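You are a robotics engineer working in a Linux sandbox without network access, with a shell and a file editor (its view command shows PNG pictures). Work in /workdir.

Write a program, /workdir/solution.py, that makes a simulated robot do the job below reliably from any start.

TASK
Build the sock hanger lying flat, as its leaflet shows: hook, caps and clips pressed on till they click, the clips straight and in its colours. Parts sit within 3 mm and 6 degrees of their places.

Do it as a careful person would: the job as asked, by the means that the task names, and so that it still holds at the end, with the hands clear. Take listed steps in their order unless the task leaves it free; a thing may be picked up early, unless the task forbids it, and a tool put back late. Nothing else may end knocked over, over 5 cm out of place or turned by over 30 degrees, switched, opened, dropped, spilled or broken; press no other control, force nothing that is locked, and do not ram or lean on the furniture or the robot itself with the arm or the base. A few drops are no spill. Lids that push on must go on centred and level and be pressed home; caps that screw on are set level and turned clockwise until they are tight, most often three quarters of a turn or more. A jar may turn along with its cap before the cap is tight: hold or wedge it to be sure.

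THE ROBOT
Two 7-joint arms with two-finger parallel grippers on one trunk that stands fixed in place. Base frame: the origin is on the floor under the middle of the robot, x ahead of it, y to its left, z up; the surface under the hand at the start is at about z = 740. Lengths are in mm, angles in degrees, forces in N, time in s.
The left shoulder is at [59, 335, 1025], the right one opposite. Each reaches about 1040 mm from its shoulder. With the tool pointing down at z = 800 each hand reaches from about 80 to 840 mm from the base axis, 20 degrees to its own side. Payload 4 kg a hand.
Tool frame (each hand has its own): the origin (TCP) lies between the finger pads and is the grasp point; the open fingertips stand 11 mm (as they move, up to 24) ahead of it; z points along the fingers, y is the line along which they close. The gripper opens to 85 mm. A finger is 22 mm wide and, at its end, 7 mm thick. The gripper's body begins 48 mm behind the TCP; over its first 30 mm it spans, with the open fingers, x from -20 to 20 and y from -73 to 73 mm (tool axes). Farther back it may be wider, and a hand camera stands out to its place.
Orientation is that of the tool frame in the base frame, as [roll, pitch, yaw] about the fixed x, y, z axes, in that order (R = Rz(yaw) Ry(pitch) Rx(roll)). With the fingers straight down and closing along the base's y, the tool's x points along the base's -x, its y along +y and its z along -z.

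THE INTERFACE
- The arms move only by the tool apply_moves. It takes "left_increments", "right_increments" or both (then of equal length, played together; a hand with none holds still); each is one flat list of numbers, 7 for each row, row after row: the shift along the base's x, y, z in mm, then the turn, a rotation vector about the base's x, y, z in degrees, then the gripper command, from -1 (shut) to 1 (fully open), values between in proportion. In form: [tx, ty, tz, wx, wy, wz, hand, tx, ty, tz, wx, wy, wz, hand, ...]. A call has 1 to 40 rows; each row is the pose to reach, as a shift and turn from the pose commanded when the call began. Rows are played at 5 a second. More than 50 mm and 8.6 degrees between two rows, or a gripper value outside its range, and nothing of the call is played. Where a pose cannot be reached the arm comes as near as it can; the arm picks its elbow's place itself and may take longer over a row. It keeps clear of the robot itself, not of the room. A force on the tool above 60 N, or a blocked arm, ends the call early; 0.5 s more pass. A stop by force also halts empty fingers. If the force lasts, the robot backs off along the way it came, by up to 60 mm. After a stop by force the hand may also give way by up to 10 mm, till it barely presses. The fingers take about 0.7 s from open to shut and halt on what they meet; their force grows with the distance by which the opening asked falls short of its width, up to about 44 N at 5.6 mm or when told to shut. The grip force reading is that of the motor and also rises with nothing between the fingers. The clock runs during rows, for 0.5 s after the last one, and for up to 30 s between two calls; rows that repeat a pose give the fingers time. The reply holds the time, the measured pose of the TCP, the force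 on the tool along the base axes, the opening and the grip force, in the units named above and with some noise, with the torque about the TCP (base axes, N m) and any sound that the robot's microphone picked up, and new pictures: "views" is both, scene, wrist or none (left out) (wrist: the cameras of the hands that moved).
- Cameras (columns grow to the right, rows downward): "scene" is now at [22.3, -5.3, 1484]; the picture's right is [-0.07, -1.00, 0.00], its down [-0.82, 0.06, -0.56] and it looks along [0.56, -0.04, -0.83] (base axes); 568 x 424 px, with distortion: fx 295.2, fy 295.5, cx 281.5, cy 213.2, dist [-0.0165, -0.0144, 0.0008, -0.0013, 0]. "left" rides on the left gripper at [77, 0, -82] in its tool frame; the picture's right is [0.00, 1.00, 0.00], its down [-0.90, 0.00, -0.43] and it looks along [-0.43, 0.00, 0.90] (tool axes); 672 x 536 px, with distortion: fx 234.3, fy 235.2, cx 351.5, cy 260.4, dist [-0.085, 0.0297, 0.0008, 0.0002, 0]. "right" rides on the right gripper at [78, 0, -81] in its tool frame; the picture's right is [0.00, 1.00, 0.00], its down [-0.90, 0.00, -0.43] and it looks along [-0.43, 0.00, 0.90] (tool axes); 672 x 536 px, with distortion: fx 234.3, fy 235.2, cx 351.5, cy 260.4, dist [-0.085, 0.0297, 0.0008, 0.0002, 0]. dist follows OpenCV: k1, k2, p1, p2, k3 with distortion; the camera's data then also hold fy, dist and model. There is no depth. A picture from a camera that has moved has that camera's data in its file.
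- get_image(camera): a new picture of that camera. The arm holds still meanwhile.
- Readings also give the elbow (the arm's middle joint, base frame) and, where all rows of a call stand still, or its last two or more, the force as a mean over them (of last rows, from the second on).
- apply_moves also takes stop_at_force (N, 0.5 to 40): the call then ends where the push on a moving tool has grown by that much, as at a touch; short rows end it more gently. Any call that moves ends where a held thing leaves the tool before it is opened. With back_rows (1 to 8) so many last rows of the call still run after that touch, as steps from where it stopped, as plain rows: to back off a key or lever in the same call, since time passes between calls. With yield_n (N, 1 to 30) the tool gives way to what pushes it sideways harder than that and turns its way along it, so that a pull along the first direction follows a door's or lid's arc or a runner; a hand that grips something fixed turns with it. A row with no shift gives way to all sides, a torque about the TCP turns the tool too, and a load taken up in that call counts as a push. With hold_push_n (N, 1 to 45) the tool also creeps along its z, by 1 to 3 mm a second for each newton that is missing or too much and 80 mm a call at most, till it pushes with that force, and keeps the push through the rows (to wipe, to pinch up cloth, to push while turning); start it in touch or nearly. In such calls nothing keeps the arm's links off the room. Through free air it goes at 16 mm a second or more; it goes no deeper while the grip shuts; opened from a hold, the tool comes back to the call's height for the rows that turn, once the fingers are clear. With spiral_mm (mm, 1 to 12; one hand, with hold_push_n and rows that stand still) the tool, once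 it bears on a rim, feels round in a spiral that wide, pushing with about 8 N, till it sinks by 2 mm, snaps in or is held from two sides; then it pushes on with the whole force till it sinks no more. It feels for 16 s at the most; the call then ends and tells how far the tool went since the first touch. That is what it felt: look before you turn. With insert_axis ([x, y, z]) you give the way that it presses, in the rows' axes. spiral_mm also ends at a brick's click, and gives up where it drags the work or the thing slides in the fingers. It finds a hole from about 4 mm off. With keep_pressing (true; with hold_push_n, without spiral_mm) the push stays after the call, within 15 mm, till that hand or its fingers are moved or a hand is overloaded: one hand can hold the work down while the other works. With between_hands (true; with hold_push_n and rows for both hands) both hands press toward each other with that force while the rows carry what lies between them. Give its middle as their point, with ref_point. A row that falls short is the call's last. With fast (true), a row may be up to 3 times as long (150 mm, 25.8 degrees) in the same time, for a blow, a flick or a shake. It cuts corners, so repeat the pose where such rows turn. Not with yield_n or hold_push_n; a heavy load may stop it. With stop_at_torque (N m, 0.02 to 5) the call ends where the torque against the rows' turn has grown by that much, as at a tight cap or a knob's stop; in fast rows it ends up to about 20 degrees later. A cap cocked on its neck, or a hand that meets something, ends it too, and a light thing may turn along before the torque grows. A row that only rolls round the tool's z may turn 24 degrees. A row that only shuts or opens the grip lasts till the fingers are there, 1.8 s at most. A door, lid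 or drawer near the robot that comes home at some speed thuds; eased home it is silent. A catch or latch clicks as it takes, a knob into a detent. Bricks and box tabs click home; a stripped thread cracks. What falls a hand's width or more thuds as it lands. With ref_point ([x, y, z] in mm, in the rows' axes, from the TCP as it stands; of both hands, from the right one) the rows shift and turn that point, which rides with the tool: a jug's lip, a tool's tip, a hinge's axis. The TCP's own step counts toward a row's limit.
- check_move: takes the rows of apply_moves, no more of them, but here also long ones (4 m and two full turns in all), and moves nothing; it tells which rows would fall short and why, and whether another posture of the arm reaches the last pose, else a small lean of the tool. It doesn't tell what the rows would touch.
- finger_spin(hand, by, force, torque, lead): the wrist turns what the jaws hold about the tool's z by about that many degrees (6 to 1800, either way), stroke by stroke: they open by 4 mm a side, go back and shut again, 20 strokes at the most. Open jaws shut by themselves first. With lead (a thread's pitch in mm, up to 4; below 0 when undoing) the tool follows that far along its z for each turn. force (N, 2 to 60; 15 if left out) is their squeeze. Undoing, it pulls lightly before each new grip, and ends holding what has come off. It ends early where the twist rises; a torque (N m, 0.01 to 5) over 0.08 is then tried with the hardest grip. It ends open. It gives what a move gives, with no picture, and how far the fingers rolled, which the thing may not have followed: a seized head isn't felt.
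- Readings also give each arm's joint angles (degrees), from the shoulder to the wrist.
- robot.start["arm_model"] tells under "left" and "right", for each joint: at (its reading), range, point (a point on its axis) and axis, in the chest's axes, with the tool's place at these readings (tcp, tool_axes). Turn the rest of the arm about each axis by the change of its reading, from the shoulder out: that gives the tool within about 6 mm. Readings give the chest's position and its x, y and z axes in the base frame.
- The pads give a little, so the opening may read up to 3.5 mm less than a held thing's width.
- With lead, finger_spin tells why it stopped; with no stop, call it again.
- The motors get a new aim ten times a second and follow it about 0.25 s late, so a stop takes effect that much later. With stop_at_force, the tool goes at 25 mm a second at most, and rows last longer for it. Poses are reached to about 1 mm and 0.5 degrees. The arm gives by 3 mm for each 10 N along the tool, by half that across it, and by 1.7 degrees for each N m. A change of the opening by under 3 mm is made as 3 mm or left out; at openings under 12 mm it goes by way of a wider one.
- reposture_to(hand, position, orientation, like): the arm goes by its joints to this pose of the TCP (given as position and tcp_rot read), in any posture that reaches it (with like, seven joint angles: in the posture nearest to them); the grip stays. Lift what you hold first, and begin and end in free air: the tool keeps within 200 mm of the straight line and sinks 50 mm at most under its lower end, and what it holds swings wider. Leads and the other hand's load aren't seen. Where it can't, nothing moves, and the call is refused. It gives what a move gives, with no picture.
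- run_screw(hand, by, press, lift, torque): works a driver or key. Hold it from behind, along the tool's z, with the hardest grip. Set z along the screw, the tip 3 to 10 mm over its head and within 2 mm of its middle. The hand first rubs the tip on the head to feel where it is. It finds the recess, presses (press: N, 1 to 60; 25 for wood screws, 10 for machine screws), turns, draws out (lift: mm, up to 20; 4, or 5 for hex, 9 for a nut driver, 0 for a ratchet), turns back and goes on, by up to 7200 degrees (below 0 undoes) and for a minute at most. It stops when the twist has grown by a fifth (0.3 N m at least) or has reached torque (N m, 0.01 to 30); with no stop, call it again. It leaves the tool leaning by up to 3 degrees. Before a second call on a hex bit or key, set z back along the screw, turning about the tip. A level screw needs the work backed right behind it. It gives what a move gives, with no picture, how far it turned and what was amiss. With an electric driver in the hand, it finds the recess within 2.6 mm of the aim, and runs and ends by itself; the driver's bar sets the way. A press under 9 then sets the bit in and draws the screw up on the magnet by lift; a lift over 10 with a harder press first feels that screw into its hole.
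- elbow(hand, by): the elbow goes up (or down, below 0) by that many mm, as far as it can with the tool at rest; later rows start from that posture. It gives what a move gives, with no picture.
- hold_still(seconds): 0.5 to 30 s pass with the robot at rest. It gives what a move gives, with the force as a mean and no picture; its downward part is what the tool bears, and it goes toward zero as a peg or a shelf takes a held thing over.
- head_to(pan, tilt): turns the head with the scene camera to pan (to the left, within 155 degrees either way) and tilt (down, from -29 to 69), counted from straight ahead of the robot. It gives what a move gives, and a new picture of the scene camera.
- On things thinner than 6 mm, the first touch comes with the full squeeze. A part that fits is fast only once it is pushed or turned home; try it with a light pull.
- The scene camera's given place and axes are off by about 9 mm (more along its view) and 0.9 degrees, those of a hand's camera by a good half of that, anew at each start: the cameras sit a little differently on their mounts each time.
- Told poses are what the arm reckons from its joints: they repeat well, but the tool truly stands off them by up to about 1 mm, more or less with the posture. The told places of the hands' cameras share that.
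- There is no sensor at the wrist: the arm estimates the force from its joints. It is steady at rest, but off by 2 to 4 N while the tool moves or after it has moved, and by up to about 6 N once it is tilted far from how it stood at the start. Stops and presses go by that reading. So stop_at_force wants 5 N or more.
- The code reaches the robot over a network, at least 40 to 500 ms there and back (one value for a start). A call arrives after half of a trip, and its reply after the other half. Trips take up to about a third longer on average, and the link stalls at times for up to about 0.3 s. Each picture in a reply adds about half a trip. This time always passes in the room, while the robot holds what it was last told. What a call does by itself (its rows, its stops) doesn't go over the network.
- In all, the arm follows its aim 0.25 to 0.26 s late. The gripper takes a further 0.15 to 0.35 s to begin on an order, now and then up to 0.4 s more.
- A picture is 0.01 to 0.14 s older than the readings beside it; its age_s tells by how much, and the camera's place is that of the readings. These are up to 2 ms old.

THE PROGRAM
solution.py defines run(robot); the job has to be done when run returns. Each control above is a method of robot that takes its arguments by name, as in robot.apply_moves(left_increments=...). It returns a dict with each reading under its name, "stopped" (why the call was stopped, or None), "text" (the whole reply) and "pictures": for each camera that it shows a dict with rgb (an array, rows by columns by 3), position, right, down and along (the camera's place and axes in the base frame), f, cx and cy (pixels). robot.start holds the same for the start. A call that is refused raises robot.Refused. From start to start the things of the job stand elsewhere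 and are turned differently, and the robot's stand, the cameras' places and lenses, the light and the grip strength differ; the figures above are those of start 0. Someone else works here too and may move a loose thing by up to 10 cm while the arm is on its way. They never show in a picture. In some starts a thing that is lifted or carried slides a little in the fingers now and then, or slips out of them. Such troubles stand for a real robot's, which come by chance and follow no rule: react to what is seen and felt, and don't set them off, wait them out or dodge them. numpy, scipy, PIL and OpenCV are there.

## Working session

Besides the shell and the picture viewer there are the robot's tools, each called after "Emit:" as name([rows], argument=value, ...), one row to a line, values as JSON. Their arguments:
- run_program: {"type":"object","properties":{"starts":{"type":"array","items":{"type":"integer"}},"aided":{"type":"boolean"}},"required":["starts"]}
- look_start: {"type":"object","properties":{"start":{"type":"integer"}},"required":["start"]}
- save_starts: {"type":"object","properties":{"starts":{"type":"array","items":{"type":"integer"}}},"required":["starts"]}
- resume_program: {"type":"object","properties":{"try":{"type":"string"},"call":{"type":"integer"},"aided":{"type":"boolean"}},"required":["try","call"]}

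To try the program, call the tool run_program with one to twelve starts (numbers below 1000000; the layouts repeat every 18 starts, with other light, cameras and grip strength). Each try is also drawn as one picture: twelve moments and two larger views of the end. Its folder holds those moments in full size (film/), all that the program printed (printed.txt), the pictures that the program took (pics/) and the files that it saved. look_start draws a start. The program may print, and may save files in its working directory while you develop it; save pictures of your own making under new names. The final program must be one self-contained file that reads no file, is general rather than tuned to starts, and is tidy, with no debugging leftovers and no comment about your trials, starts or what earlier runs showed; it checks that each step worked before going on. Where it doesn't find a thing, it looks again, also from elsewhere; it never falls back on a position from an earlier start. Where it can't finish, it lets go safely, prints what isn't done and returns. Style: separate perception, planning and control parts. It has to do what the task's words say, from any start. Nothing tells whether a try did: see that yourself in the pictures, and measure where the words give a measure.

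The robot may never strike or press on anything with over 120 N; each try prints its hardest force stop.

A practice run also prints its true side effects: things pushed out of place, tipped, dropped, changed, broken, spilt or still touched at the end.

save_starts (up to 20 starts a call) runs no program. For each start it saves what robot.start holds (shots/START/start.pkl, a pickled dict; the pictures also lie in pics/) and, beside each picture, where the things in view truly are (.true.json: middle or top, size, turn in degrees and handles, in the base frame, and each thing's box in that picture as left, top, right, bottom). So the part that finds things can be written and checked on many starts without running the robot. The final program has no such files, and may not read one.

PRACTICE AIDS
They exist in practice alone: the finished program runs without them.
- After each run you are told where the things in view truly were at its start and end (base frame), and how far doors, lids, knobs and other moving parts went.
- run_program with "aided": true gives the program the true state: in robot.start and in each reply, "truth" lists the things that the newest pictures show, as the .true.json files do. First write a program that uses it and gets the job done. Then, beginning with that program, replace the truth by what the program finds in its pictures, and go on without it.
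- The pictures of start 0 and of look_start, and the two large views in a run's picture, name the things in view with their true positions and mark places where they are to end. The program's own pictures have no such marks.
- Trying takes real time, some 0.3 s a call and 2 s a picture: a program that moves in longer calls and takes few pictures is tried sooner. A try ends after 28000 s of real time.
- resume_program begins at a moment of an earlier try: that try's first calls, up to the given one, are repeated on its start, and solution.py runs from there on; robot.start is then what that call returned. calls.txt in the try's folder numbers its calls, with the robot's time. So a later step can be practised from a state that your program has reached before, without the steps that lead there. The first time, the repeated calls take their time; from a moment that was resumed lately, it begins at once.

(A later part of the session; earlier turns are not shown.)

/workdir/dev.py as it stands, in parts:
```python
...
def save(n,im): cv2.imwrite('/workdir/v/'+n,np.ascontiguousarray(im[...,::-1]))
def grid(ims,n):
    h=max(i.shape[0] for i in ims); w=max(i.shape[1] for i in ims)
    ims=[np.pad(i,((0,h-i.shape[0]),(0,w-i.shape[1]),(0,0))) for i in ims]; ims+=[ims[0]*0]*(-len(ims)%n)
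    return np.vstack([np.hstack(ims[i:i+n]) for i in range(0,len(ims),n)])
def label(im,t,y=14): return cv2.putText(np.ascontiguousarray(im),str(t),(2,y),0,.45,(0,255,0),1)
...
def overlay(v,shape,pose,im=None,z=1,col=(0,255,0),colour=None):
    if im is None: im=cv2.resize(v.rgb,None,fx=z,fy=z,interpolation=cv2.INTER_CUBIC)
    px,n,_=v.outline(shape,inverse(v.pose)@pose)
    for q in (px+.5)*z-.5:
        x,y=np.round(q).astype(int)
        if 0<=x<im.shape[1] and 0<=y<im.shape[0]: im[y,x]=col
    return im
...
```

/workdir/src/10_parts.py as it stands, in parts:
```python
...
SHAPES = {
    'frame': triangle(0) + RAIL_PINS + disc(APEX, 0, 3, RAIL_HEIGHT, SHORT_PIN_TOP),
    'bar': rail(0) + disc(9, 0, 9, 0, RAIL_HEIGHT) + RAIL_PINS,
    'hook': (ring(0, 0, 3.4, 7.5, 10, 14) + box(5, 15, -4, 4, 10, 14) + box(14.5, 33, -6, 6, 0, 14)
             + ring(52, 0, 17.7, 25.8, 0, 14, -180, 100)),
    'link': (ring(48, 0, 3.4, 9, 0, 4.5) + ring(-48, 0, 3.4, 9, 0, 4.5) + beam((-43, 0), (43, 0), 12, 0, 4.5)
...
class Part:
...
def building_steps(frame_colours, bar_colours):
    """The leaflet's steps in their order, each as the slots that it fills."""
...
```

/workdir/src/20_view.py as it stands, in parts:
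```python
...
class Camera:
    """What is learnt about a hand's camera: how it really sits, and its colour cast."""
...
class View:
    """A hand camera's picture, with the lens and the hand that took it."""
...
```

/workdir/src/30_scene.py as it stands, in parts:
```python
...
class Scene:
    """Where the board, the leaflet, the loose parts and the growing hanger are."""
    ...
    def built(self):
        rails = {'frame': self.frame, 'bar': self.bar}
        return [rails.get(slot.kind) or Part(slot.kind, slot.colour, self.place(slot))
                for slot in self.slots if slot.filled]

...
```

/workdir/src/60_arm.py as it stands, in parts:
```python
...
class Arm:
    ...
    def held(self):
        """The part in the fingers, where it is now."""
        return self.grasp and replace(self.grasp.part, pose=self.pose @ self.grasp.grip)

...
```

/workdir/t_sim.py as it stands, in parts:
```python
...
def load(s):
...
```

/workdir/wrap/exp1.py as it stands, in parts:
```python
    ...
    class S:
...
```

```bash
cd /workdir; cat >> dev.py <<'EOF'
import json
from PIL import Image
def run_dir(r): return sorted(glob.glob(f'/workdir/runs/*{r}*'))[-1]
_L={}
def looks(r):
    d=run_dir(r)
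    if d not in _L: _L[d]=pickle.load(open(d+'/looks.pkl','rb'))
    return _L[d]['looks']
def relook(r,n):
    """view, scene, held as they were when picture n was taken"""
    d=run_dir(r); L=[l for l in looks(r) if l['n']==n][0]
    f=f"{d}/pics/{L['n']:03d}_{L['side']}"; p=json.load(open(f+'.json')); p['rgb']=np.array(Image.open(f+'.png').convert('RGB'))
    v=View(p,Camera(L['mount'],L['cast'],L['calibrated']),L['tool'],L['width']); v.truth=L['truth']; v.number=n; S=L['scene']; sc=None
    if S:
        sc=Scene(S['board'],S['rim'],S['frame']); sc.leaflet=S['leaflet']
        sc.loose=[sc.frame if q[0]=='frame' else Part(*q) for q in S['loose']]
        if S['slots']:
            cs=[c for c,_ in S['slots']]; sc.steps=building_steps(cs[-12:-6],cs[-6:])
            for s,(c,fl) in zip(sc.slots,S['slots']): s.filled=fl
        if S['bar'] is not None: sc.bar=Part('bar','teal',S['bar'])
    return v,sc,L['held'] and Part(*L['held'])
def draw_scene(v,sc,held=None,z=2):
    im=cv2.resize(v.rgb,None,fx=z,fy=z,interpolation=cv2.INTER_CUBIC)
    for p in sc.built(): overlay(v,SHAPES[p.kind],p.pose,im,z,(0,255,0))
    for p in sc.loose: overlay(v,SHAPES[p.kind],p.pose,im,z,(255,0,255))
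    if held: overlay(v,SHAPES[held.kind],held.pose,im,z,(255,255,255))
    return im
EOF
python3 - <<'EOF'
from dev import *
ims=[]
for n in (608,571,561,209):
    v,sc,h=relook('015',n); ims.append(label(draw_scene(v,sc,h,1),n))
save('ov.png',grid(ims,2))
EOF
```

```text
Traceback (most recent call last):
  File "<stdin>", line 4, in <module>
  File "/workdir/dev.py", line 52, in relook
    d=run_dir(r); L=[l for l in looks(r) if l['n']==n][0]
                    ~~~~~~~~~~~~~~~~~~~~~~~~~~~~~~~~~~^^^
IndexError: list index out of range
```

View /workdir/v/ov.png

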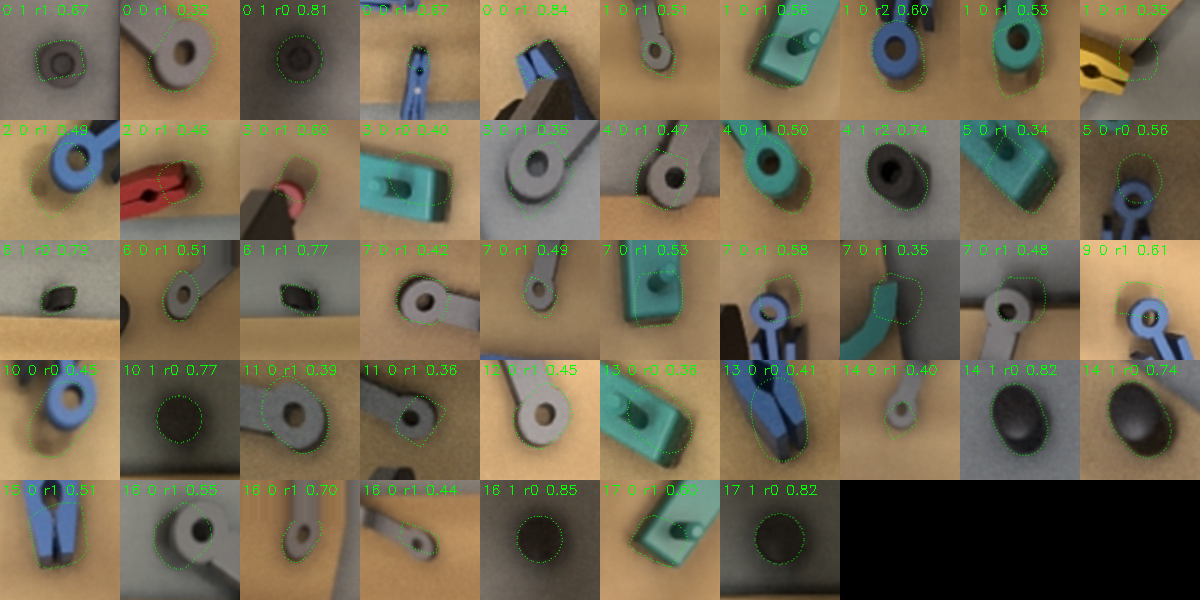

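```bash
cd /workdir && ls && wc -l src/*.py && cat build.sh && cat src/00_head.py src/10_parts.py
```

```text
ba.py
base.py
build.sh
cal0.pkl
cam.py
data
dev.py
dev_data.py
kin_test.py
lg
ortho.py
pics
runs
shots
show_true.py
solution.py
src
start0
t_cal.py
t_cap.py
t_cap2.py
t_col.py
t_comp.py
t_crop.py
t_crop2.py
t_find.py
t_lay2.py
t_layout.py
t_leaf.py
t_link.py
t_ov.py
t_ov2.py
t_plan.py
t_shape.py
t_sim.py
t_tmp.py
v
wrap
    86 src/00_head.py
   193 src/10_parts.py
   255 src/20_view.py
   148 src/24_layout.py
   226 src/26_find.py
   154 src/30_scene.py
   228 src/40_kinematics.py
   277 src/44_plan.py
   134 src/60_arm.py
   433 src/70_job.py
  2134 total
#!/bin/bash
# build.sh [final] [extra python lines]
cd /workdir
cat src/*.py > solution.py
if [ "$1" != final ]; then
  printf '\nTRACED_BUILDER = "find_workplace survey read_leaflet look_at review search pick lay_down let_go thread thread_link bring_onto_pin press_with_fingertips mount check_seat recover withdraw straighten inspect"\n' >> solution.py
  cat wrap/dev_wrap.py >> solution.py
  [ -n "$1" ] && printf '%s\n' "$1" >> solution.py
fi
python3 -c "import ast;ast.parse(open('solution.py').read())" && wc -l solution.py
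"""Builds the sock hanger that the leaflet shows, with the two hand cameras as the only eyes.

Lengths are in mm, angles in degrees, forces in N. A pose is a 4 x 4 matrix.
"""
import itertools
from dataclasses import dataclass, field, replace
from functools import cached_property

import cv2
import numpy as np
from scipy.spatial import ConvexHull, cKDTree
from scipy.spatial.transform import Rotation


# ======================================================================================
# Geometry
# ======================================================================================

SIDES = ('left', 'right')
UP = np.array([0.0, 0.0, 1.0])


def shift(x=0.0, y=0.0, z=0.0):
    pose = np.eye(4)
    pose[:3, 3] = x, y, z
    return pose


def turn(x=0.0, y=0.0, z=0.0):
    """The pose that turns by a rotation vector."""
    pose = np.eye(4)
    pose[:3, :3] = cv2.Rodrigues(np.radians([x, y, z]).astype(float))[0]
    return pose


def rotation_vector(pose):
    return Rotation.from_matrix(pose[:3, :3]).as_rotvec(degrees=True)


def inverse(pose):
    result = np.eye(4)
    result[:3, :3] = pose[:3, :3].T
    result[:3, 3] = -pose[:3, :3].T @ pose[:3, 3]
    return result


def apply(pose, points):
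    return np.asarray(points, float) @ pose[:3, :3].T + pose[:3, 3]


def place_of(pose):
    return pose[:3, 3].copy()


def at_height(pose, z):
    return shift(z=z - pose[2, 3]) @ pose


def turned_about(pose, point, vector):
    return shift(*point) @ turn(*vector) @ shift(*-np.asarray(point)) @ pose


def heading(pose):
    """The turn of a pose about the vertical, whatever its tilt."""
    return np.degrees(np.arctan2(pose[1, 0] - pose[0, 1], pose[0, 0] + pose[1, 1]))


def wrap(angle):
    return (angle + 180.0) % 360.0 - 180.0


def distance(a, b):
    """The level distance between two poses."""
    return float(np.hypot(*(a[:2, 3] - b[:2, 3])))


DOWN = turn(x=180)


def tool_axes(yaw=0.0, pitch=0.0, roll=0.0):
    """Fingers down, the camera toward yaw; pitch leans the fingertips toward the camera's side."""
    return turn(z=yaw) @ turn(y=-pitch) @ turn(x=roll) @ DOWN


class Trouble(Exception):
    """A step did not go as planned."""


# ======================================================================================
# The kit. A part's x points toward the hook's end of the finished hanger, its z up from
# its underside. A shape is a list of convex solids, each given by its corners.
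# ======================================================================================

def prism(outline, bottom, top):
    return [np.array([[x, y, z] for z in {bottom, top} for x, y in outline], float)]


def box(x0, x1, y0, y1, bottom, top):
    return prism(list(itertools.product((x0, x1), (y0, y1))), bottom, top)


def arc(x, y, radius, angles):
    return [(x + radius * np.cos(a), y + radius * np.sin(a)) for a in np.radians(angles)]


def disc(x, y, radius, bottom, top):
    return prism(arc(x, y, radius, np.arange(0, 360, 15)), bottom, top)


def ring(x, y, inner, outer, bottom, top, first=0.0, last=360.0):
    angles = np.linspace(first, last, 19)
    return [prism(arc(x, y, inner, pair) + arc(x, y, outer, pair), bottom, top)[0]
            for pair in zip(angles, angles[1:])]


def beam(start, end, width, bottom, top):
    """A straight strip in short lengths, so that it can bend with the lens."""
    start, end = np.array(start, float), np.array(end, float)
    length = np.linalg.norm(end - start)
    across = np.array([start[1] - end[1], end[0] - start[0]]) * width / 2 / length
    stations = np.linspace(start, end, int(length // 25) + 2)
    return [prism([a - across, a + across, b - across, b + across], bottom, top)[0]
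            for a, b in zip(stations, stations[1:])]


def mirrored(shape):
    return shape + [solid * [1, -1, 1] for solid in shape]


RAIL_WIDTH, RAIL_HEIGHT = 18.0, 10.0
CLIP_PINS = np.linspace(350, -350, 6) / 3  # along a rail, from left to right
END_PINS = (152.0, -152.0)
SHORT_PIN_TOP, END_PIN_TOP = 18.0, 23.0
APEX = 48.0
RAIL_SPACING = 96.0
FRAME_ON_BOARD = 30.0  # ahead of the board's middle: there the whole hanger lies on the board
CAP_SEAT = 15.0
CLIP_COLOURS = ('red', 'yellow', 'blue')


def rail(bottom):
    return beam((0, -160), (0, 160), RAIL_WIDTH, bottom, RAIL_HEIGHT)


def triangle(bottom):
    struts = mirrored(beam((2.4, 148), (48.15, 8), 11.65, bottom, RAIL_HEIGHT))
    return rail(bottom) + struts + disc(APEX, 0, 12, bottom, RAIL_HEIGHT)


RAIL_PINS = ([disc(0, y, 3, RAIL_HEIGHT, SHORT_PIN_TOP)[0] for y in CLIP_PINS]
             + [disc(0, y, 3, RAIL_HEIGHT, END_PIN_TOP)[0] for y in END_PINS])
BARE_PIN = disc(0, 0, 3, -0.5, END_PIN_TOP - CAP_SEAT)  # what a link leaves free, in the axes of the cap's seat
FRAME_FACE = triangle(RAIL_HEIGHT)
FACE_SEEMS_LOWER = 0.85  # than it is, since its lit edges are rounded
SHAPES = {
    'frame': triangle(0) + RAIL_PINS + disc(APEX, 0, 3, RAIL_HEIGHT, SHORT_PIN_TOP),
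    'bar': rail(0) + disc(9, 0, 9, 0, RAIL_HEIGHT) + RAIL_PINS,
    'hook': (ring(0, 0, 3.4, 7.5, 10, 14) + box(5, 15, -4, 4, 10, 14) + box(14.5, 33, -6, 6, 0, 14)
             + ring(52, 0, 17.7, 25.8, 0, 14, -180, 100)),
    'link': (ring(48, 0, 3.4, 9, 0, 4.5) + ring(-48, 0, 3.4, 9, 0, 4.5) + beam((-43, 0), (43, 0), 12, 0, 4.5)
             + box(-24, 24, -6, 6, 4.5, 13)),
    'clip': (ring(0, 0, 3.4, 7.5, 10, 14) + box(-44, -5, -2.2, 2.2, 10, 14)
             + prism([(-75, -5.3), (-75, 5.3), (-60.5, -7.9), (-60.5, 7.9), (-44, -7.2), (-44, 7.2)], 0, 14)
             + mirrored(prism([(-44, 2.2), (-44, 7.2), (-13, 5.4), (-13, 9.3)], 0, 14))),
    'cap': [np.vstack(disc(0, 0, 8, 0, 9.8) + disc(0, 0, 6.2, 11.5, 11.5) + disc(0, 0, 3, 12, 12))],
}
HULLS = {kind: (corners := np.vstack(shape))[ConvexHull(corners).vertices] for kind, shape in SHAPES.items()}
MIDDLES = {'frame': (10, 0, 5), 'bar': (0, 0, 5), 'hook': (44, 0, 7), 'link': (0, 0, 5),
           'clip': (-42, 0, 7), 'cap': (0, 0, 6)}
RESTS = {  # the turns after which a part lies still; the first is the right way up
    'frame': [turn()],
    'bar': [turn(), turn(y=90), turn(y=-90)],
    'hook': [turn(), turn(x=180)],
    'link': [turn(), turn(x=111), turn(x=-111)],
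    'clip': [turn(), turn(x=90), turn(x=-90), turn(x=180)],
    'cap': [turn(), turn(y=90), turn(y=180)],
}


def cloud(shape, step=1.5):
    """Points along the edges and across the faces of a shape."""
    points = []
    for solid in shape:
        for a, b in itertools.combinations(solid, 2):
            points.append(np.linspace(a, b, int(np.linalg.norm(b - a) / step) + 2))
    points = np.vstack(points)
    return points[np.unique(np.round(points / step), axis=0, return_index=True)[1]]


CLOUDS = {kind: cloud(shape) for kind, shape in SHAPES.items()}


def lying(kind, rest, x, y, yaw, level):
    """The pose of a part that lies on a level surface with its middle over x, y."""
    pose = turn(z=yaw) @ RESTS[kind][rest] @ shift(*-np.array(MIDDLES[kind], float))
    return shift(x, y, level - apply(pose, HULLS[kind])[:, 2].min()) @ pose


@dataclass(eq=False)
class Part:
    kind: str
    colour: str
    pose: np.ndarray
    rest: int = 0  # which of RESTS it lies in
    score: float = 0.0  # how well it matched the picture
    handled: int = 0  # how often it was taken up
    failures: int = 0  # how often something went wrong with it
    doubted: bool = False  # it may not lie as it seems to, so it is laid down afresh before it is mounted

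    @property
    def middle(self):
        return apply(self.pose, MIDDLES[self.kind])

    @property
    def lean(self):
        """Its pose without the turn of its rest."""
        return self.pose @ inverse(RESTS[self.kind][self.rest])

    @property
    def yaw(self):
        return heading(self.lean)

    @property
    def tilt(self):
        return np.degrees(np.arccos(min(1.0, self.lean[2, 2])))

    @property
    def name(self):
        return f'{self.colour} {self.kind}'


@dataclass(eq=False)
class Slot:
    """A part's place in the finished hanger."""
    kind: str
    colour: str
    base: str  # what it sits on
    seat: np.ndarray  # its pose in the axes of that
    name: str
    filled: bool = False


def building_steps(frame_colours, bar_colours):
    """The leaflet's steps in their order, each as the slots that it fills."""
    ends = list(zip(SIDES, END_PINS))
    return [
        [Slot('frame', 'white', 'board', shift(FRAME_ON_BOARD), 'the frame')],
        [Slot('hook', 'teal', 'frame', shift(APEX), 'the hook')],
        [Slot('bar', 'teal', 'frame', shift(-RAIL_SPACING), 'the bar')],
        [Slot('link', 'grey', 'frame', shift(-RAIL_SPACING / 2, y, RAIL_HEIGHT), f'the {side} link')
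         for side, y in ends],
        [Slot('cap', 'black', base, shift(0, y, CAP_SEAT), f"the {base}'s {side} cap")
         for base in ('frame', 'bar') for side, y in ends],
        *([Slot('clip', colour, base, shift(0, y), f"the {base}'s clip {number}")
           for number, (colour, y) in enumerate(zip(colours, CLIP_PINS), 1)]
          for base, colours in (('frame', frame_colours), ('bar', bar_colours)))]


BOARD_DEPTH, BOARD_WIDTH, BOARD_THICKNESS = 340.0, 880.0, 9.0
BOARD = [box(x, x + 34, y, y + 40, 0, 0)[0] for x in np.arange(-170, 170, 34) for y in np.arange(-440, 440, 40)]
TABLE_HEIGHT, TABLE_WIDTH = 740.0, 1240.0
LEAFLET_WIDTH, LEAFLET_HEIGHT, LEAFLET_LEAN = 420.0, 297.0, 30.0


def finger_reach(width):
    """How far the fingertips stand ahead of the grasp point."""
    return 24 - 57 + np.sqrt(57 ** 2 - (width / 2 - 6) ** 2)


def hand_shape(width):
    """The gripper as its own camera sees it."""
    half, tip = width / 2, finger_reach(width)
    finger = (box(-11, 11, half, half + 7.5, tip - 38, tip)
              + [np.array([[x, y, z] for x in (-12, 12)
                           for y, z in ((half + 2, tip - 18), (half + 9, tip - 18), (half + 2, tip - 45),
                                        (half + 30, tip - 45), (half + 30, tip - 56))])]
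              + [np.array([[x, y, z] for x in (-20, 20)
                           for y, z in ((half, tip - 41), (half + 32, tip - 48), (6, -85), (75, -85))])])
    return mirrored(finger) + box(-20, 20, -40, 40, -85, -47)
```

```bash
cd /workdir && cat src/60_arm.py src/70_job.py
```

```text
# ======================================================================================
# Control: one arm
# ======================================================================================

FULL_OPENING = 85.0


class Arm:
    """Moves one arm, and keeps track of what it reads and holds."""

    def __init__(self, robot, side):
        self.robot, self.side, self.camera = robot, side, Camera()
        self.kinematics = Kinematics(robot.start, side)
        self.reach = Reach(self.kinematics, side)
        self.clicked, self.grasp = False, None
        self.read(robot.start)
        self.aim, self.opening = self.pose, FULL_OPENING

    def read(self, reply):
        self.pose = shift(*reply[self.side + '_position'])
        self.pose[:3, :3] = Rotation.from_euler('xyz', reply[self.side + '_tcp_rot'], degrees=True).as_matrix()
        self.joints = np.array(reply[self.side + '_joint angles'], float)
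        self.force = np.array(reply.get(self.side + '_mean force', reply[self.side + '_contact_force']), float)
        self.width = reply[self.side + '_width']
        self.clicked |= any(sound in str(reply.get('heard')) for sound in ('snap', 'click'))

    @property
    def held(self):
        """The part in the fingers, where it is now."""
        return self.grasp and replace(self.grasp.part, pose=self.pose @ self.grasp.grip)

    def look(self):
        return View(self.robot.get_image(camera=self.side)['pictures'][self.side], self.camera, self.pose, self.width)

    def play(self, poses, pressing=False, **options):
        """Plays poses as rows. Returns why the arm stopped early, or None."""
        grip = float(np.clip(2 * self.opening / FULL_OPENING - 1, -1, 1))
        stopped = None
        while poses and not stopped:
            rows = []
            for pose in poses[:40]:
                twist = rotation_vector(pose @ inverse(self.aim))
                if rows and np.linalg.norm(twist) > 165:
                    break
                rows.append([*(pose[:3, 3] - self.aim[:3, 3]), *twist, grip])
            reply = self.robot.apply_moves(**{self.side + '_increments': np.ravel(rows).tolist()}, **options)
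            self.read(reply)
            self.aim, poses = poses[len(rows) - 1], poses[len(rows):]
            stopped = reply['stopped'] or ('out of reach' if 'out of reach' in reply['text'] else None)
        if stopped or not pressing:  # in free air the next rows count from the pose that was really reached
            self.aim = self.pose
        return stopped

    def rows(self, goals, row_shift=ROW_SHIFT):
        """Poses through the goals; the arm dwells at each, so that it cuts no corner."""
        poses, joints = [self.aim], self.joints
        for goal in goals:
            leg = self.kinematics.path(joints, poses[-1], goal, row_shift)
            poses += leg + [goal] * (1 if goal is goals[-1] else 2)
            for pose in leg if goal is not goals[-1] else ():
                followed = self.kinematics.follow(joints, pose)
                joints = joints if followed is None else followed
        return poses[1:]

    def move(self, *goals, row_shift=ROW_SHIFT):
        """Goes straight through the goals in free air."""
        stopped = self.play(self.rows(goals, row_shift))
        if stopped:
            raise Trouble(f'the {self.side} arm was stopped: {stopped}')

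    def try_going(self, *goals, then=()):
        """Goes to the goals by a way that leaves the arm able to go on. Returns whether there is one."""
        load = apply(self.grasp.grip, HULLS[self.grasp.part.kind][::4]) if self.grasp else np.zeros((0, 3))
        route = self.reach.route(self.joints, list(goals), list(then), load)
        for posture, leg in route or ():
            if posture is not None:
                angles = Rotation.from_matrix(self.pose[:3, :3]).as_euler('xyz', degrees=True)
                self.read(self.robot.reposture_to(hand=self.side, position=self.pose[:3, 3].tolist(),
                                                  orientation=angles.tolist(), like=posture.tolist()))
                self.aim = self.pose
            self.move(*leg)
        return route is not None

    def go(self, *goals, then=()):
        if not self.try_going(*goals, then=then):
            raise Trouble(f'the {self.side} arm finds no way')

    def raised(self, pose, level):
        """A pose, lifted till the hand and its load are clear of all that lies on the board."""
        points = hand_points(0, FULL_OPENING)
        if self.grasp:
            points = np.vstack([points, apply(self.grasp.grip, HULLS[self.grasp.part.kind])])
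        return shift(z=max(0.0, level + CARRY_HEIGHT - apply(pose, points)[:, 2].min())) @ pose

    def set_opening(self, opening):
        self.opening = opening
        self.play([self.aim])

    def settle(self, goal):
        """Goes to a near pose, and again from a little higher till it is reached closely."""
        self.move(goal, row_shift=12)
        for _ in range(2):
            if distance(self.pose, goal) > 0.3:
                self.move(shift(z=4) @ goal, goal)

    def lower(self, goal, force, row_shift):
        """Goes toward a goal till something is touched. Returns how far above the goal the hand stays."""
        stopped = self.play(self.rows([goal], row_shift), stop_at_force=force)
        if stopped and 'force' not in stopped:
            raise Trouble(f'the {self.side} arm was stopped: {stopped}')
        return self.pose[2, 3] - goal[2, 3]

    def press(self, point, forces, most_sinking):
        """Pushes straight down at a point that the hand is touching, harder and harder till it clicks, and relaxes."""
        start = self.aim
        travel, twist = self.kinematics.give(self.joints, point - place_of(start))

        def push_to(first, last, base):
            steps = np.linspace(first, last, int(abs(last - first) // 7) + 2)[1:]
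            return [shift(*(place_of(base) + load * travel)) @ turn(*load * twist) @ shift(*-place_of(base)) @ base
                    for load in [*steps, last, last]]

        load = 0.0
        for force in forces:
            if self.clicked or self.force[2] > max(forces) - 3 or start[2, 3] - self.pose[2, 3] > most_sinking:
                break
            more = np.clip(force - self.force[2], 3, 22)
            stopped = self.play(push_to(load, load + more, start), pressing=True)
            load += more
            if stopped:
                return
        self.play(push_to(load, 0.0, at_height(start, self.pose[2, 3] + 0.3)))


# ======================================================================================
# Control: the job
# ======================================================================================

MOST_TROUBLES, MOST_STEPS = 25, 400
PRESS_FORCES = (20, 32, 42, 50, 52)
PIN_DEPTH = 8.0  # how far a part goes down its pin


class PinSearch:
    """Where to try next for a pin that was missed: the likeliest place that no touch has ruled out."""
    STEP, SCATTER, CAPTURE = 0.1, 0.9, 0.65

    def __init__(self):
        self.offsets = TopView((0, 0, 0), (3.5, 3.5), self.STEP).points
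        self.odds = np.exp(-np.linalg.norm(self.offsets, axis=2) / self.SCATTER)

    def next_offset(self):
        odds = cv2.GaussianBlur(self.odds, (0, 0), 0.6 * self.CAPTURE / self.STEP)
        return self.offsets[np.unravel_index(np.argmax(odds), odds.shape)]

    def missed(self, offset):
        self.odds *= 0.02 + ramp(np.linalg.norm((self.offsets - offset)[..., :2], axis=2), self.CAPTURE, 0.6)


class Builder:
    """Looks, plans and acts, one part at a time, till the hanger is built."""

    def __init__(self, robot):
        self.robot = robot
        self.arms = {side: Arm(robot, side) for side in SIDES}
        self.arm, self.scene, self.planner = self.arms['left'], None, None

    # ---- getting to know the workplace

    def set_room(self, **changes):
        for arm in self.arms.values():
            arm.reach.set_room(**changes)

    def use(self, side):
        """Makes an arm the working one, with the other parked."""
        if side != self.arm.side:
            self.park()
            self.arm = self.arms[side]

    def park(self):
        self.arm.go(self.arm.reach.parking)

    def view_of(self, point, gap, yaws=(0,), pitch=12.0, roll=0.0, ray=-27.0):
        """A picture of a point by the working hand, or None if it can't get there."""
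        arm = self.arm
        arm.opening = FULL_OPENING
        for yaw in yaws:
            for pose in arm.reach.viewpoints(np.asarray(point, float), gap, yaw, pitch, roll, ray):
                if arm.try_going(arm.raised(pose, self.scene.level)):
                    return arm.look()
        return None

    def find_workplace(self):
        for ahead, pitch in ((380, 20), (420, 35), (400, 5)):
            views = []
            for arm in self.arms.values():
                arm.go(shift(ahead, 280 * arm.reach.outward, 1000) @ tool_axes(0, pitch))
                views.append(arm.look())
            board = find_board(views)
            if board is None:
                continue
            for view in views:
                view.camera.cast = measure_cast(view, board)
            frame = find_frame(views, board)
            if frame is not None:
                return Scene(board, 40.0, frame)
        raise Trouble('the board with the frame is nowhere to be seen')

    def survey(self):
        """Looks over the working hand's half of the table, and learns from the frame how its camera sits."""
        scene, arm = self.scene, self.arm
        outward, first_mount = arm.reach.outward, arm.camera.mount
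        for _ in range(3):
            views = [self.view_of(apply(scene.board, [ahead, 280 * outward, 0]), 330, pitch=pitch, ray=-pitch)
                     for ahead, pitch in ((-30, 0), (70, 15))]
            views += [self.view_of(apply(scene.frame.pose, [25, 0, 10]), gap, [yaw * outward], 10, roll * outward, -10)
                      for gap, yaw, roll in ((250, -70, 0), (250, 60, 0), (220, 0, -25), (160, 0, 0), (300, 0, 0))]
            views = [view for view in views if view]
            frame, found = calibrate(views, scene.frame.pose)
            if found > 0.8:
                arm.camera.calibrated = True
                scene.frame.pose = frame
                return views
            arm.camera.mount = first_mount
            frame = find_frame(views[-1:], scene.board)
            scene.frame.pose = scene.frame.pose if frame is None else frame
        raise Trouble(f"the {arm.side} camera's pictures of the frame don't agree")

    def read_leaflet(self):
        """Finds the leaflet and reads the clips' colours from it."""
        scene = self.scene
        for aside in (0, -120, 120):
            view = self.view_of(apply(scene.board, [190, aside, 0]), 260, pitch=18, ray=0)
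            scene.leaflet = view and find_leaflet(view, scene.board)
            if scene.leaflet is None:
                continue
            self.set_room(leaflet=scene.leaflet, leaflet_width=LEAFLET_WIDTH + 20)
            scene.observe(view, apply(scene.board, [190, aside, 0]), 250)
            plan = apply(scene.leaflet, on_leaflet(PLAN_MIDDLE, 30.0))
            for side, gap in itertools.product(sorted(SIDES, key=lambda side: side != self.arm.side), (180, 160, 200)):
                self.use(side)
                view = self.view_of(plan, gap, [heading(scene.leaflet)], pitch=20, ray=5)
                leaflet = view and find_leaflet(view, scene.board)
                colours = leaflet is not None and read_colours(view, leaflet)
                if colours:
                    return colours
        raise Trouble("the leaflet can't be read")

    def get_ready(self):
        scene = self.scene = self.find_workplace()
        self.set_room(middle=scene.board[1, 3], half_width=TABLE_WIDTH / 2 - 10,
                      leaflet=scene.board @ shift(BOARD_DEPTH / 2 + 40, 0, -BOARD_THICKNESS))
        for arm, other in itertools.permutations(self.arms.values()):
            arm.reach.set_room(other_hand=place_of(other.reach.parking) + [30, 0, 0])
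        self.arm, views, levels = self.arms['right'], [], []
        for side in SIDES:
            self.use(side)
            views += self.survey()
            levels.append(scene.frame.pose[2, 3] + FACE_SEEMS_LOWER)
        board = level_fit(views, BOARD, 'wood', at_height(scene.board, np.mean(levels)), [10, 5, 3])[0]
        scene.board, scene.rim = board, find_rim(views, board)
        scene.frame.pose = at_height(scene.frame.pose, scene.level)
        scene.steps = building_steps(*self.read_leaflet())
        for view in views:
            height = view.pose[2, 3] - scene.level
            if height > 270:
                scene.observe(view, place_of(view.pose), 0.95 * height)
        scene.fresh = []
        self.planner = Planner(scene, {side: arm.reach for side, arm in self.arms.items()})

    # ---- looking for things

    def look_around(self, point, gap, radius, yaw=0.0):
        """Brings what is known around a point up to date. Returns the picture, or None."""
        view = self.view_of(point, gap, yaw + np.array([0, 45, -45, 90, -90, 180]))
        if view:
            self.scene.observe(view, point, radius)
        return view

    def look_at(self, part, yaw):
        scene = self.scene
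        if part is scene.frame:
            self.review()
            scene.fresh = [part]
        elif not self.look_around(part.middle, 290 if part.kind == 'bar' else 185, 110, yaw):
            raise Trouble(f"the {part.name} can't be seen")

    def review(self):
        """Looks at the whole work from above."""
        scene = self.scene
        middle = apply(scene.frame.pose, [-40, 0, 0])
        for gap, yaw in ((290, 0), (350, 30), (350, -30)):
            view = self.view_of(middle, gap, [yaw, yaw + 45, yaw - 45], pitch=10, ray=-18)
            if view and scene.locate_work(view):
                scene.observe(view, middle, 240)
                return view
        raise Trouble("the work can't be found")

    def search(self, slots):
        """Goes over the table till a new part for one of the slots shows."""
        scene, names = self.scene, {f'{slot.colour} {slot.kind}' for slot in slots}
        for part in scene.loose:
            part.failures += part.name in names
        known = [part for part in scene.loose if part.name in names]
        stops = [part.middle for part in known]
        stops += [apply(scene.board, [x, y, 0]) for y in (0, 220, 440, -220, -440) for x in (-120, 20, 170)]
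        self.searches += 1
        for point in stops:
            self.use(self.planner.nearer_side(point))
            self.look_around(point, 250 - 25 * (self.searches % 3), 170, yaw=40 * (self.searches % 3 - 1))
            if self.planner.next_plan(slots, self.arm.side):
                return
        raise Trouble(f'no {" or ".join(sorted(names))} can be found and taken')

    def check_load(self, view):
        """Sees how the held part really lies in the fingers."""
        arm = self.arm
        part = find_held(view, arm.held)
        if arm.width < arm.grasp.width / 2 - 2:
            raise Trouble(f'the {part.name} has slipped out of the fingers')
        if part.score > 0.45:
            arm.grasp.grip = inverse(arm.pose) @ part.pose
        return part.score > 0.45

    # ---- handling parts

    def pick(self, grasp):
        arm, part, level = self.arm, grasp.part, self.scene.level
        above = shift(z=24) @ grasp.tool
        arm.opening = grasp.opening
        arm.go(arm.raised(above, level), above, then=[grasp.tool])
        arm.settle(above)
        if arm.lower(grasp.tool, 10, 4) > 2:
            raise Trouble(f'the fingers met something at the {part.name}')
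        arm.set_opening(0)
        if not max(3.0, grasp.width / 2) < arm.width < grasp.opening - 2:
            raise Trouble(f'the fingers missed the {part.name}')
        missed_by = inverse(grasp.tool) @ arm.pose
        grasp.grip = shift(0, missed_by[1, 3], 0) @ inverse(missed_by) @ grasp.grip
        arm.grasp = grasp
        self.scene.take(part)
        arm.move(shift(z=8) @ arm.pose, arm.raised(arm.pose, level), row_shift=20)

    def let_go(self):
        """Opens the fingers a little, and draws them back and up."""
        arm = self.arm
        arm.set_opening(arm.width + RELEASE_GAP)
        arm.grasp = None
        back = arm.pose @ shift(z=-22) if arm.pose[2, 2] > -0.85 else shift(z=14) @ arm.pose
        arm.move(back, arm.raised(back, self.scene.level), row_shift=15)

    def lay_down(self, target):
        """Carries the held part to a pose on the board and lets it go there."""
        arm, scene, part = self.arm, self.scene, self.arm.grasp.part
        tool = target @ inverse(arm.grasp.grip)
        arm.go(arm.raised(tool, scene.level), then=[tool])
        view = arm.look()
        self.check_load(view)
        scene.observe(view, apply(target, MIDDLES[part.kind]), 100, arm.held)
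        if scene.relief(scene.others(part)).space(apply(target, CLOUDS[part.kind])).min() < 3:
            raise Trouble(f'something lies where the {part.name} was to go')
        tool = let_go_at(arm.grasp, target, scene.level) @ inverse(arm.grasp.grip)
        arm.move(shift(z=22) @ tool)
        arm.lower(tool, 8, 4)
        rest = tipped(part)[1]
        landed = replace(arm.held, pose=arm.held.pose @ inverse(tipped(part)[0]), rest=0)
        part.pose = lying(part.kind, rest, *arm.held.middle[:2], landed.yaw, scene.level)
        part.rest, part.doubted = rest, False
        scene.loose.append(part)
        scene.fresh, scene.passed_on = [], part
        self.let_go()

    def thread(self, start, goal, tries):
        """Lowers an eye from just above its pin to well down it. Returns whether it went on."""
        arm, search = self.arm, PinSearch()
        for _ in range(tries):
            offset = shift(*search.next_offset())
            arm.settle(offset @ start)
            if arm.lower(offset @ goal, 8, 1.5) < 0.62 * (start[2, 3] - goal[2, 3] - 3):
                return True
            search.missed(place_of(arm.pose) - place_of(start))
            arm.move(shift(z=start[2, 3] - arm.pose[2, 3] + 1) @ arm.pose)
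        return False

    def thread_link(self, slot, tries):
        """Tilts the link onto the bar's pin first, then draws the bar along till the frame's pin fits too."""
        arm, scene = self.arm, self.scene
        seat, tool = scene.place(slot), inverse(arm.grasp.grip)
        pin = apply(scene.bar.pose, [0, slot.seat[1, 3], END_PIN_TOP])
        tilted = turn(z=heading(seat)) @ turn(y=-5) @ shift(RAIL_SPACING / 2)
        start, goal = (shift(*pin + height * UP) @ tilted @ tool for height in (3, -5.5))
        arm.move(shift(z=6) @ start, row_shift=20)
        if not self.thread(start, goal, tries):
            return False
        pin = apply(seat, [-RAIL_SPACING / 2, 0, pin[2] - seat[2, 3] - 5.5])
        if not self.thread(shift(*pin) @ tilted @ tool, shift(z=0.5) @ seat @ tool, 2 * tries):
            return False
        arm.lower(at_height(arm.pose, (seat @ tool)[2, 3]), 8, 1.5)
        return True

    def bring_onto_pin(self, slot):
        arm, scene = self.arm, self.scene
        rails = [scene.frame, scene.bar] if slot.kind == 'link' else [getattr(scene, slot.base)]
        for tries in (3, 5, 8):
            hover, seat = (pose @ inverse(arm.grasp.grip) for pose in (hover_pose(slot, scene.place(slot)), scene.place(slot)))
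            arm.go(arm.raised(hover, scene.level), hover, then=[seat])
            view = arm.look()
            if not self.check_load(view):
                raise Trouble(f'the part for {slot.name} is held badly')
            if min([scene.track(view, rail, arm.held) for rail in rails]) < 0.5:
                raise Trouble('the work has moved')
            seat = scene.place(slot) @ inverse(arm.grasp.grip)
            lowest = shift(z=4 if slot.kind == 'hook' else 0) @ seat
            if headroom(scene.relief(scene.others(None)), lowest, hand_points(arm.width, arm.width + RELEASE_GAP, -1)) < 0:
                raise Trouble(f'the fingers have no room at {slot.name}')
            if slot.kind == 'link':
                done = self.thread_link(slot, tries)
            else:
                arm.move(at_height(seat, hover[2, 3]), row_shift=20)
                done = self.thread(shift(z=PIN_DEPTH + 3) @ seat, seat, tries)
            if done:
                return
            arm.move(arm.raised(arm.pose, scene.level), row_shift=10)
        raise Trouble(f"the pin for {slot.name} wasn't found")

    def press_with_fingertips(self, slot, place):
        """Presses a part that sits on its pin with the shut fingertips."""
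        arm, level = self.arm, self.scene.level
        for pose in pressing_poses(slot, place):
            above = shift(z=12) @ pose
            if arm.try_going(arm.raised(above, level), then=[pose]):
                arm.set_opening(0)
                arm.settle(above)
                if arm.lower(shift(z=-3) @ pose, 8, 1.5) < 7:
                    arm.press(apply(arm.pose, [0, 0, finger_reach(0)]), PRESS_FORCES, 5)
                arm.move(arm.raised(arm.pose, level), row_shift=15)
                return

    def mount(self, slot):
        """Brings the held part onto its pin, presses it home and checks it."""
        arm, scene, part = self.arm, self.scene, self.arm.grasp.part
        arm.clicked = False
        self.bring_onto_pin(slot)
        place = at_height(arm.held.pose, scene.place(slot)[2, 3])
        if slot.kind in ('cap', 'clip'):
            arm.lower(shift(z=-2) @ at_height(arm.pose, (place @ inverse(arm.grasp.grip))[2, 3]), 8, 1.5)
            arm.press((place_of(place) + place_of(arm.pose)) / 2, PRESS_FORCES, 4)
        part.pose = place
        scene.loose.append(part)
        try:
            self.let_go()
            if slot.kind != 'link' and not arm.clicked:
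                self.press_with_fingertips(slot, place)
        finally:
            if arm.clicked:
                scene.fill(slot, part)
        if slot.kind != 'link' and not arm.clicked:
            raise Trouble(f"{slot.name} didn't click")
        self.check_seat(slot, part)

    def check_seat(self, slot, part):
        arm, scene = self.arm, self.scene
        arm.set_opening(FULL_OPENING)
        view = arm.look()
        scene.loose = [other for other in scene.loose if other is not part]
        offset, found = scene.seat_error(view, slot)
        if slot.kind == 'link':
            if found < 0.4 or np.hypot(*offset[:2, 3]) > 2.5 or abs(heading(offset)) > 3:
                scene.loose.append(part)
                raise Trouble(f"{slot.name} doesn't lie on its pins")
            scene.fill(slot, part)

    # ---- the job

    def advance(self, slots):
        """Takes one step toward filling the slots."""
        scene, planner = self.scene, self.planner
        for part, slot in itertools.product(scene.fresh, slots):
            if part.kind == slot.kind in ('frame', 'bar') and planner.in_place(part, slot):
                return scene.fill(slot, part)
        for part, slot in itertools.product(scene.loose, slots):
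            if part.kind == slot.kind in ('frame', 'bar') and planner.in_place(part, slot):
                self.part = part
                return self.look_at(part, part.yaw + 90)
        plan = planner.next_plan(slots, self.arm.side)
        if plan is None:
            return self.search(slots)
        self.part = plan.grasp.part
        if plan.side != self.arm.side or self.part not in scene.fresh:
            self.use(plan.side)
            return self.look_at(self.part, heading(plan.grasp.tool @ DOWN))
        self.pick(plan.grasp)
        if plan.slot:
            self.mount(plan.slot)
        else:
            self.lay_down(plan.target)

    def recover(self):
        """After trouble: frees the hand, and looks again at all that may have changed."""
        arm, scene = self.arm, self.scene
        if arm.grasp:
            arm.set_opening(0)
        if arm.grasp and arm.width < arm.grasp.width / 2 - 2:
            if arm.grasp.part is scene.frame:
                scene.loose.append(scene.frame)
            arm.grasp = None
        if not arm.grasp and arm.opening == 0 and arm.width > 2:
            arm.set_opening(arm.width + RELEASE_GAP)
        below = np.r_[arm.pose[:2, 3], scene.level]
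        arm.move(arm.raised(arm.pose, scene.level), row_shift=10)
        if arm.grasp:
            keep_free = [] if arm.grasp.part.kind in ('frame', 'bar') else scene.planned()
            target = self.planner.free_spot(arm.grasp, arm.side, keep_free)
            target = self.planner.free_spot(arm.grasp, arm.side, []) if target is None else target
            if target is None:
                raise Trouble(f'there is no room for the {arm.grasp.part.name}')
            self.lay_down(target)
        self.review()
        self.look_around(below, 230, 170)
        scene.fresh = []

    def build(self):
        troubles, disturbed, self.part, self.searches = 0, False, None, 0
        for _ in range(MOST_STEPS):
            try:
                if disturbed:
                    self.recover()
                    disturbed = False
                slots = self.scene.next_slots()
                if not slots:
                    return
                self.advance(slots)
            except (Trouble, self.robot.Refused) as trouble:
                troubles, disturbed = troubles + 1, True
                print(f'Trouble: {trouble}')
                if troubles > MOST_TROUBLES:
                    raise Trouble('too much went wrong') from trouble
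                if self.part:
                    self.part.failures += 1
                    self.part.doubted = bool(self.arm.grasp) or self.part.failures > 1
                    self.part = None
        raise Trouble('the job makes no headway')

    def withdraw(self):
        """Sets down whatever is held and takes the hand away."""
        arm = self.arm
        if arm.grasp:
            held = apply(arm.held.pose, HULLS[arm.held.kind])
            arm.lower(shift(z=self.scene.level - BOARD_THICKNESS - held[:, 2].min()) @ arm.pose, 8, 4)
            self.let_go()
        if self.scene:
            arm.move(arm.raised(arm.pose, self.scene.level), row_shift=10)
            self.park()


def run(robot):
    builder = Builder(robot)
    for stage in (lambda: (builder.get_ready(), builder.build()), builder.withdraw):
        try:
            stage()
        except (Trouble, robot.Refused) as trouble:
            print(f'Stopped: {trouble}')
    slots = builder.scene.slots if builder.scene else []
    undone = [slot.name for slot in slots if not slot.filled] if slots else ['the whole hanger']
    print('Not done: ' + ', '.join(undone) if undone else 'The sock hanger is built.')
```

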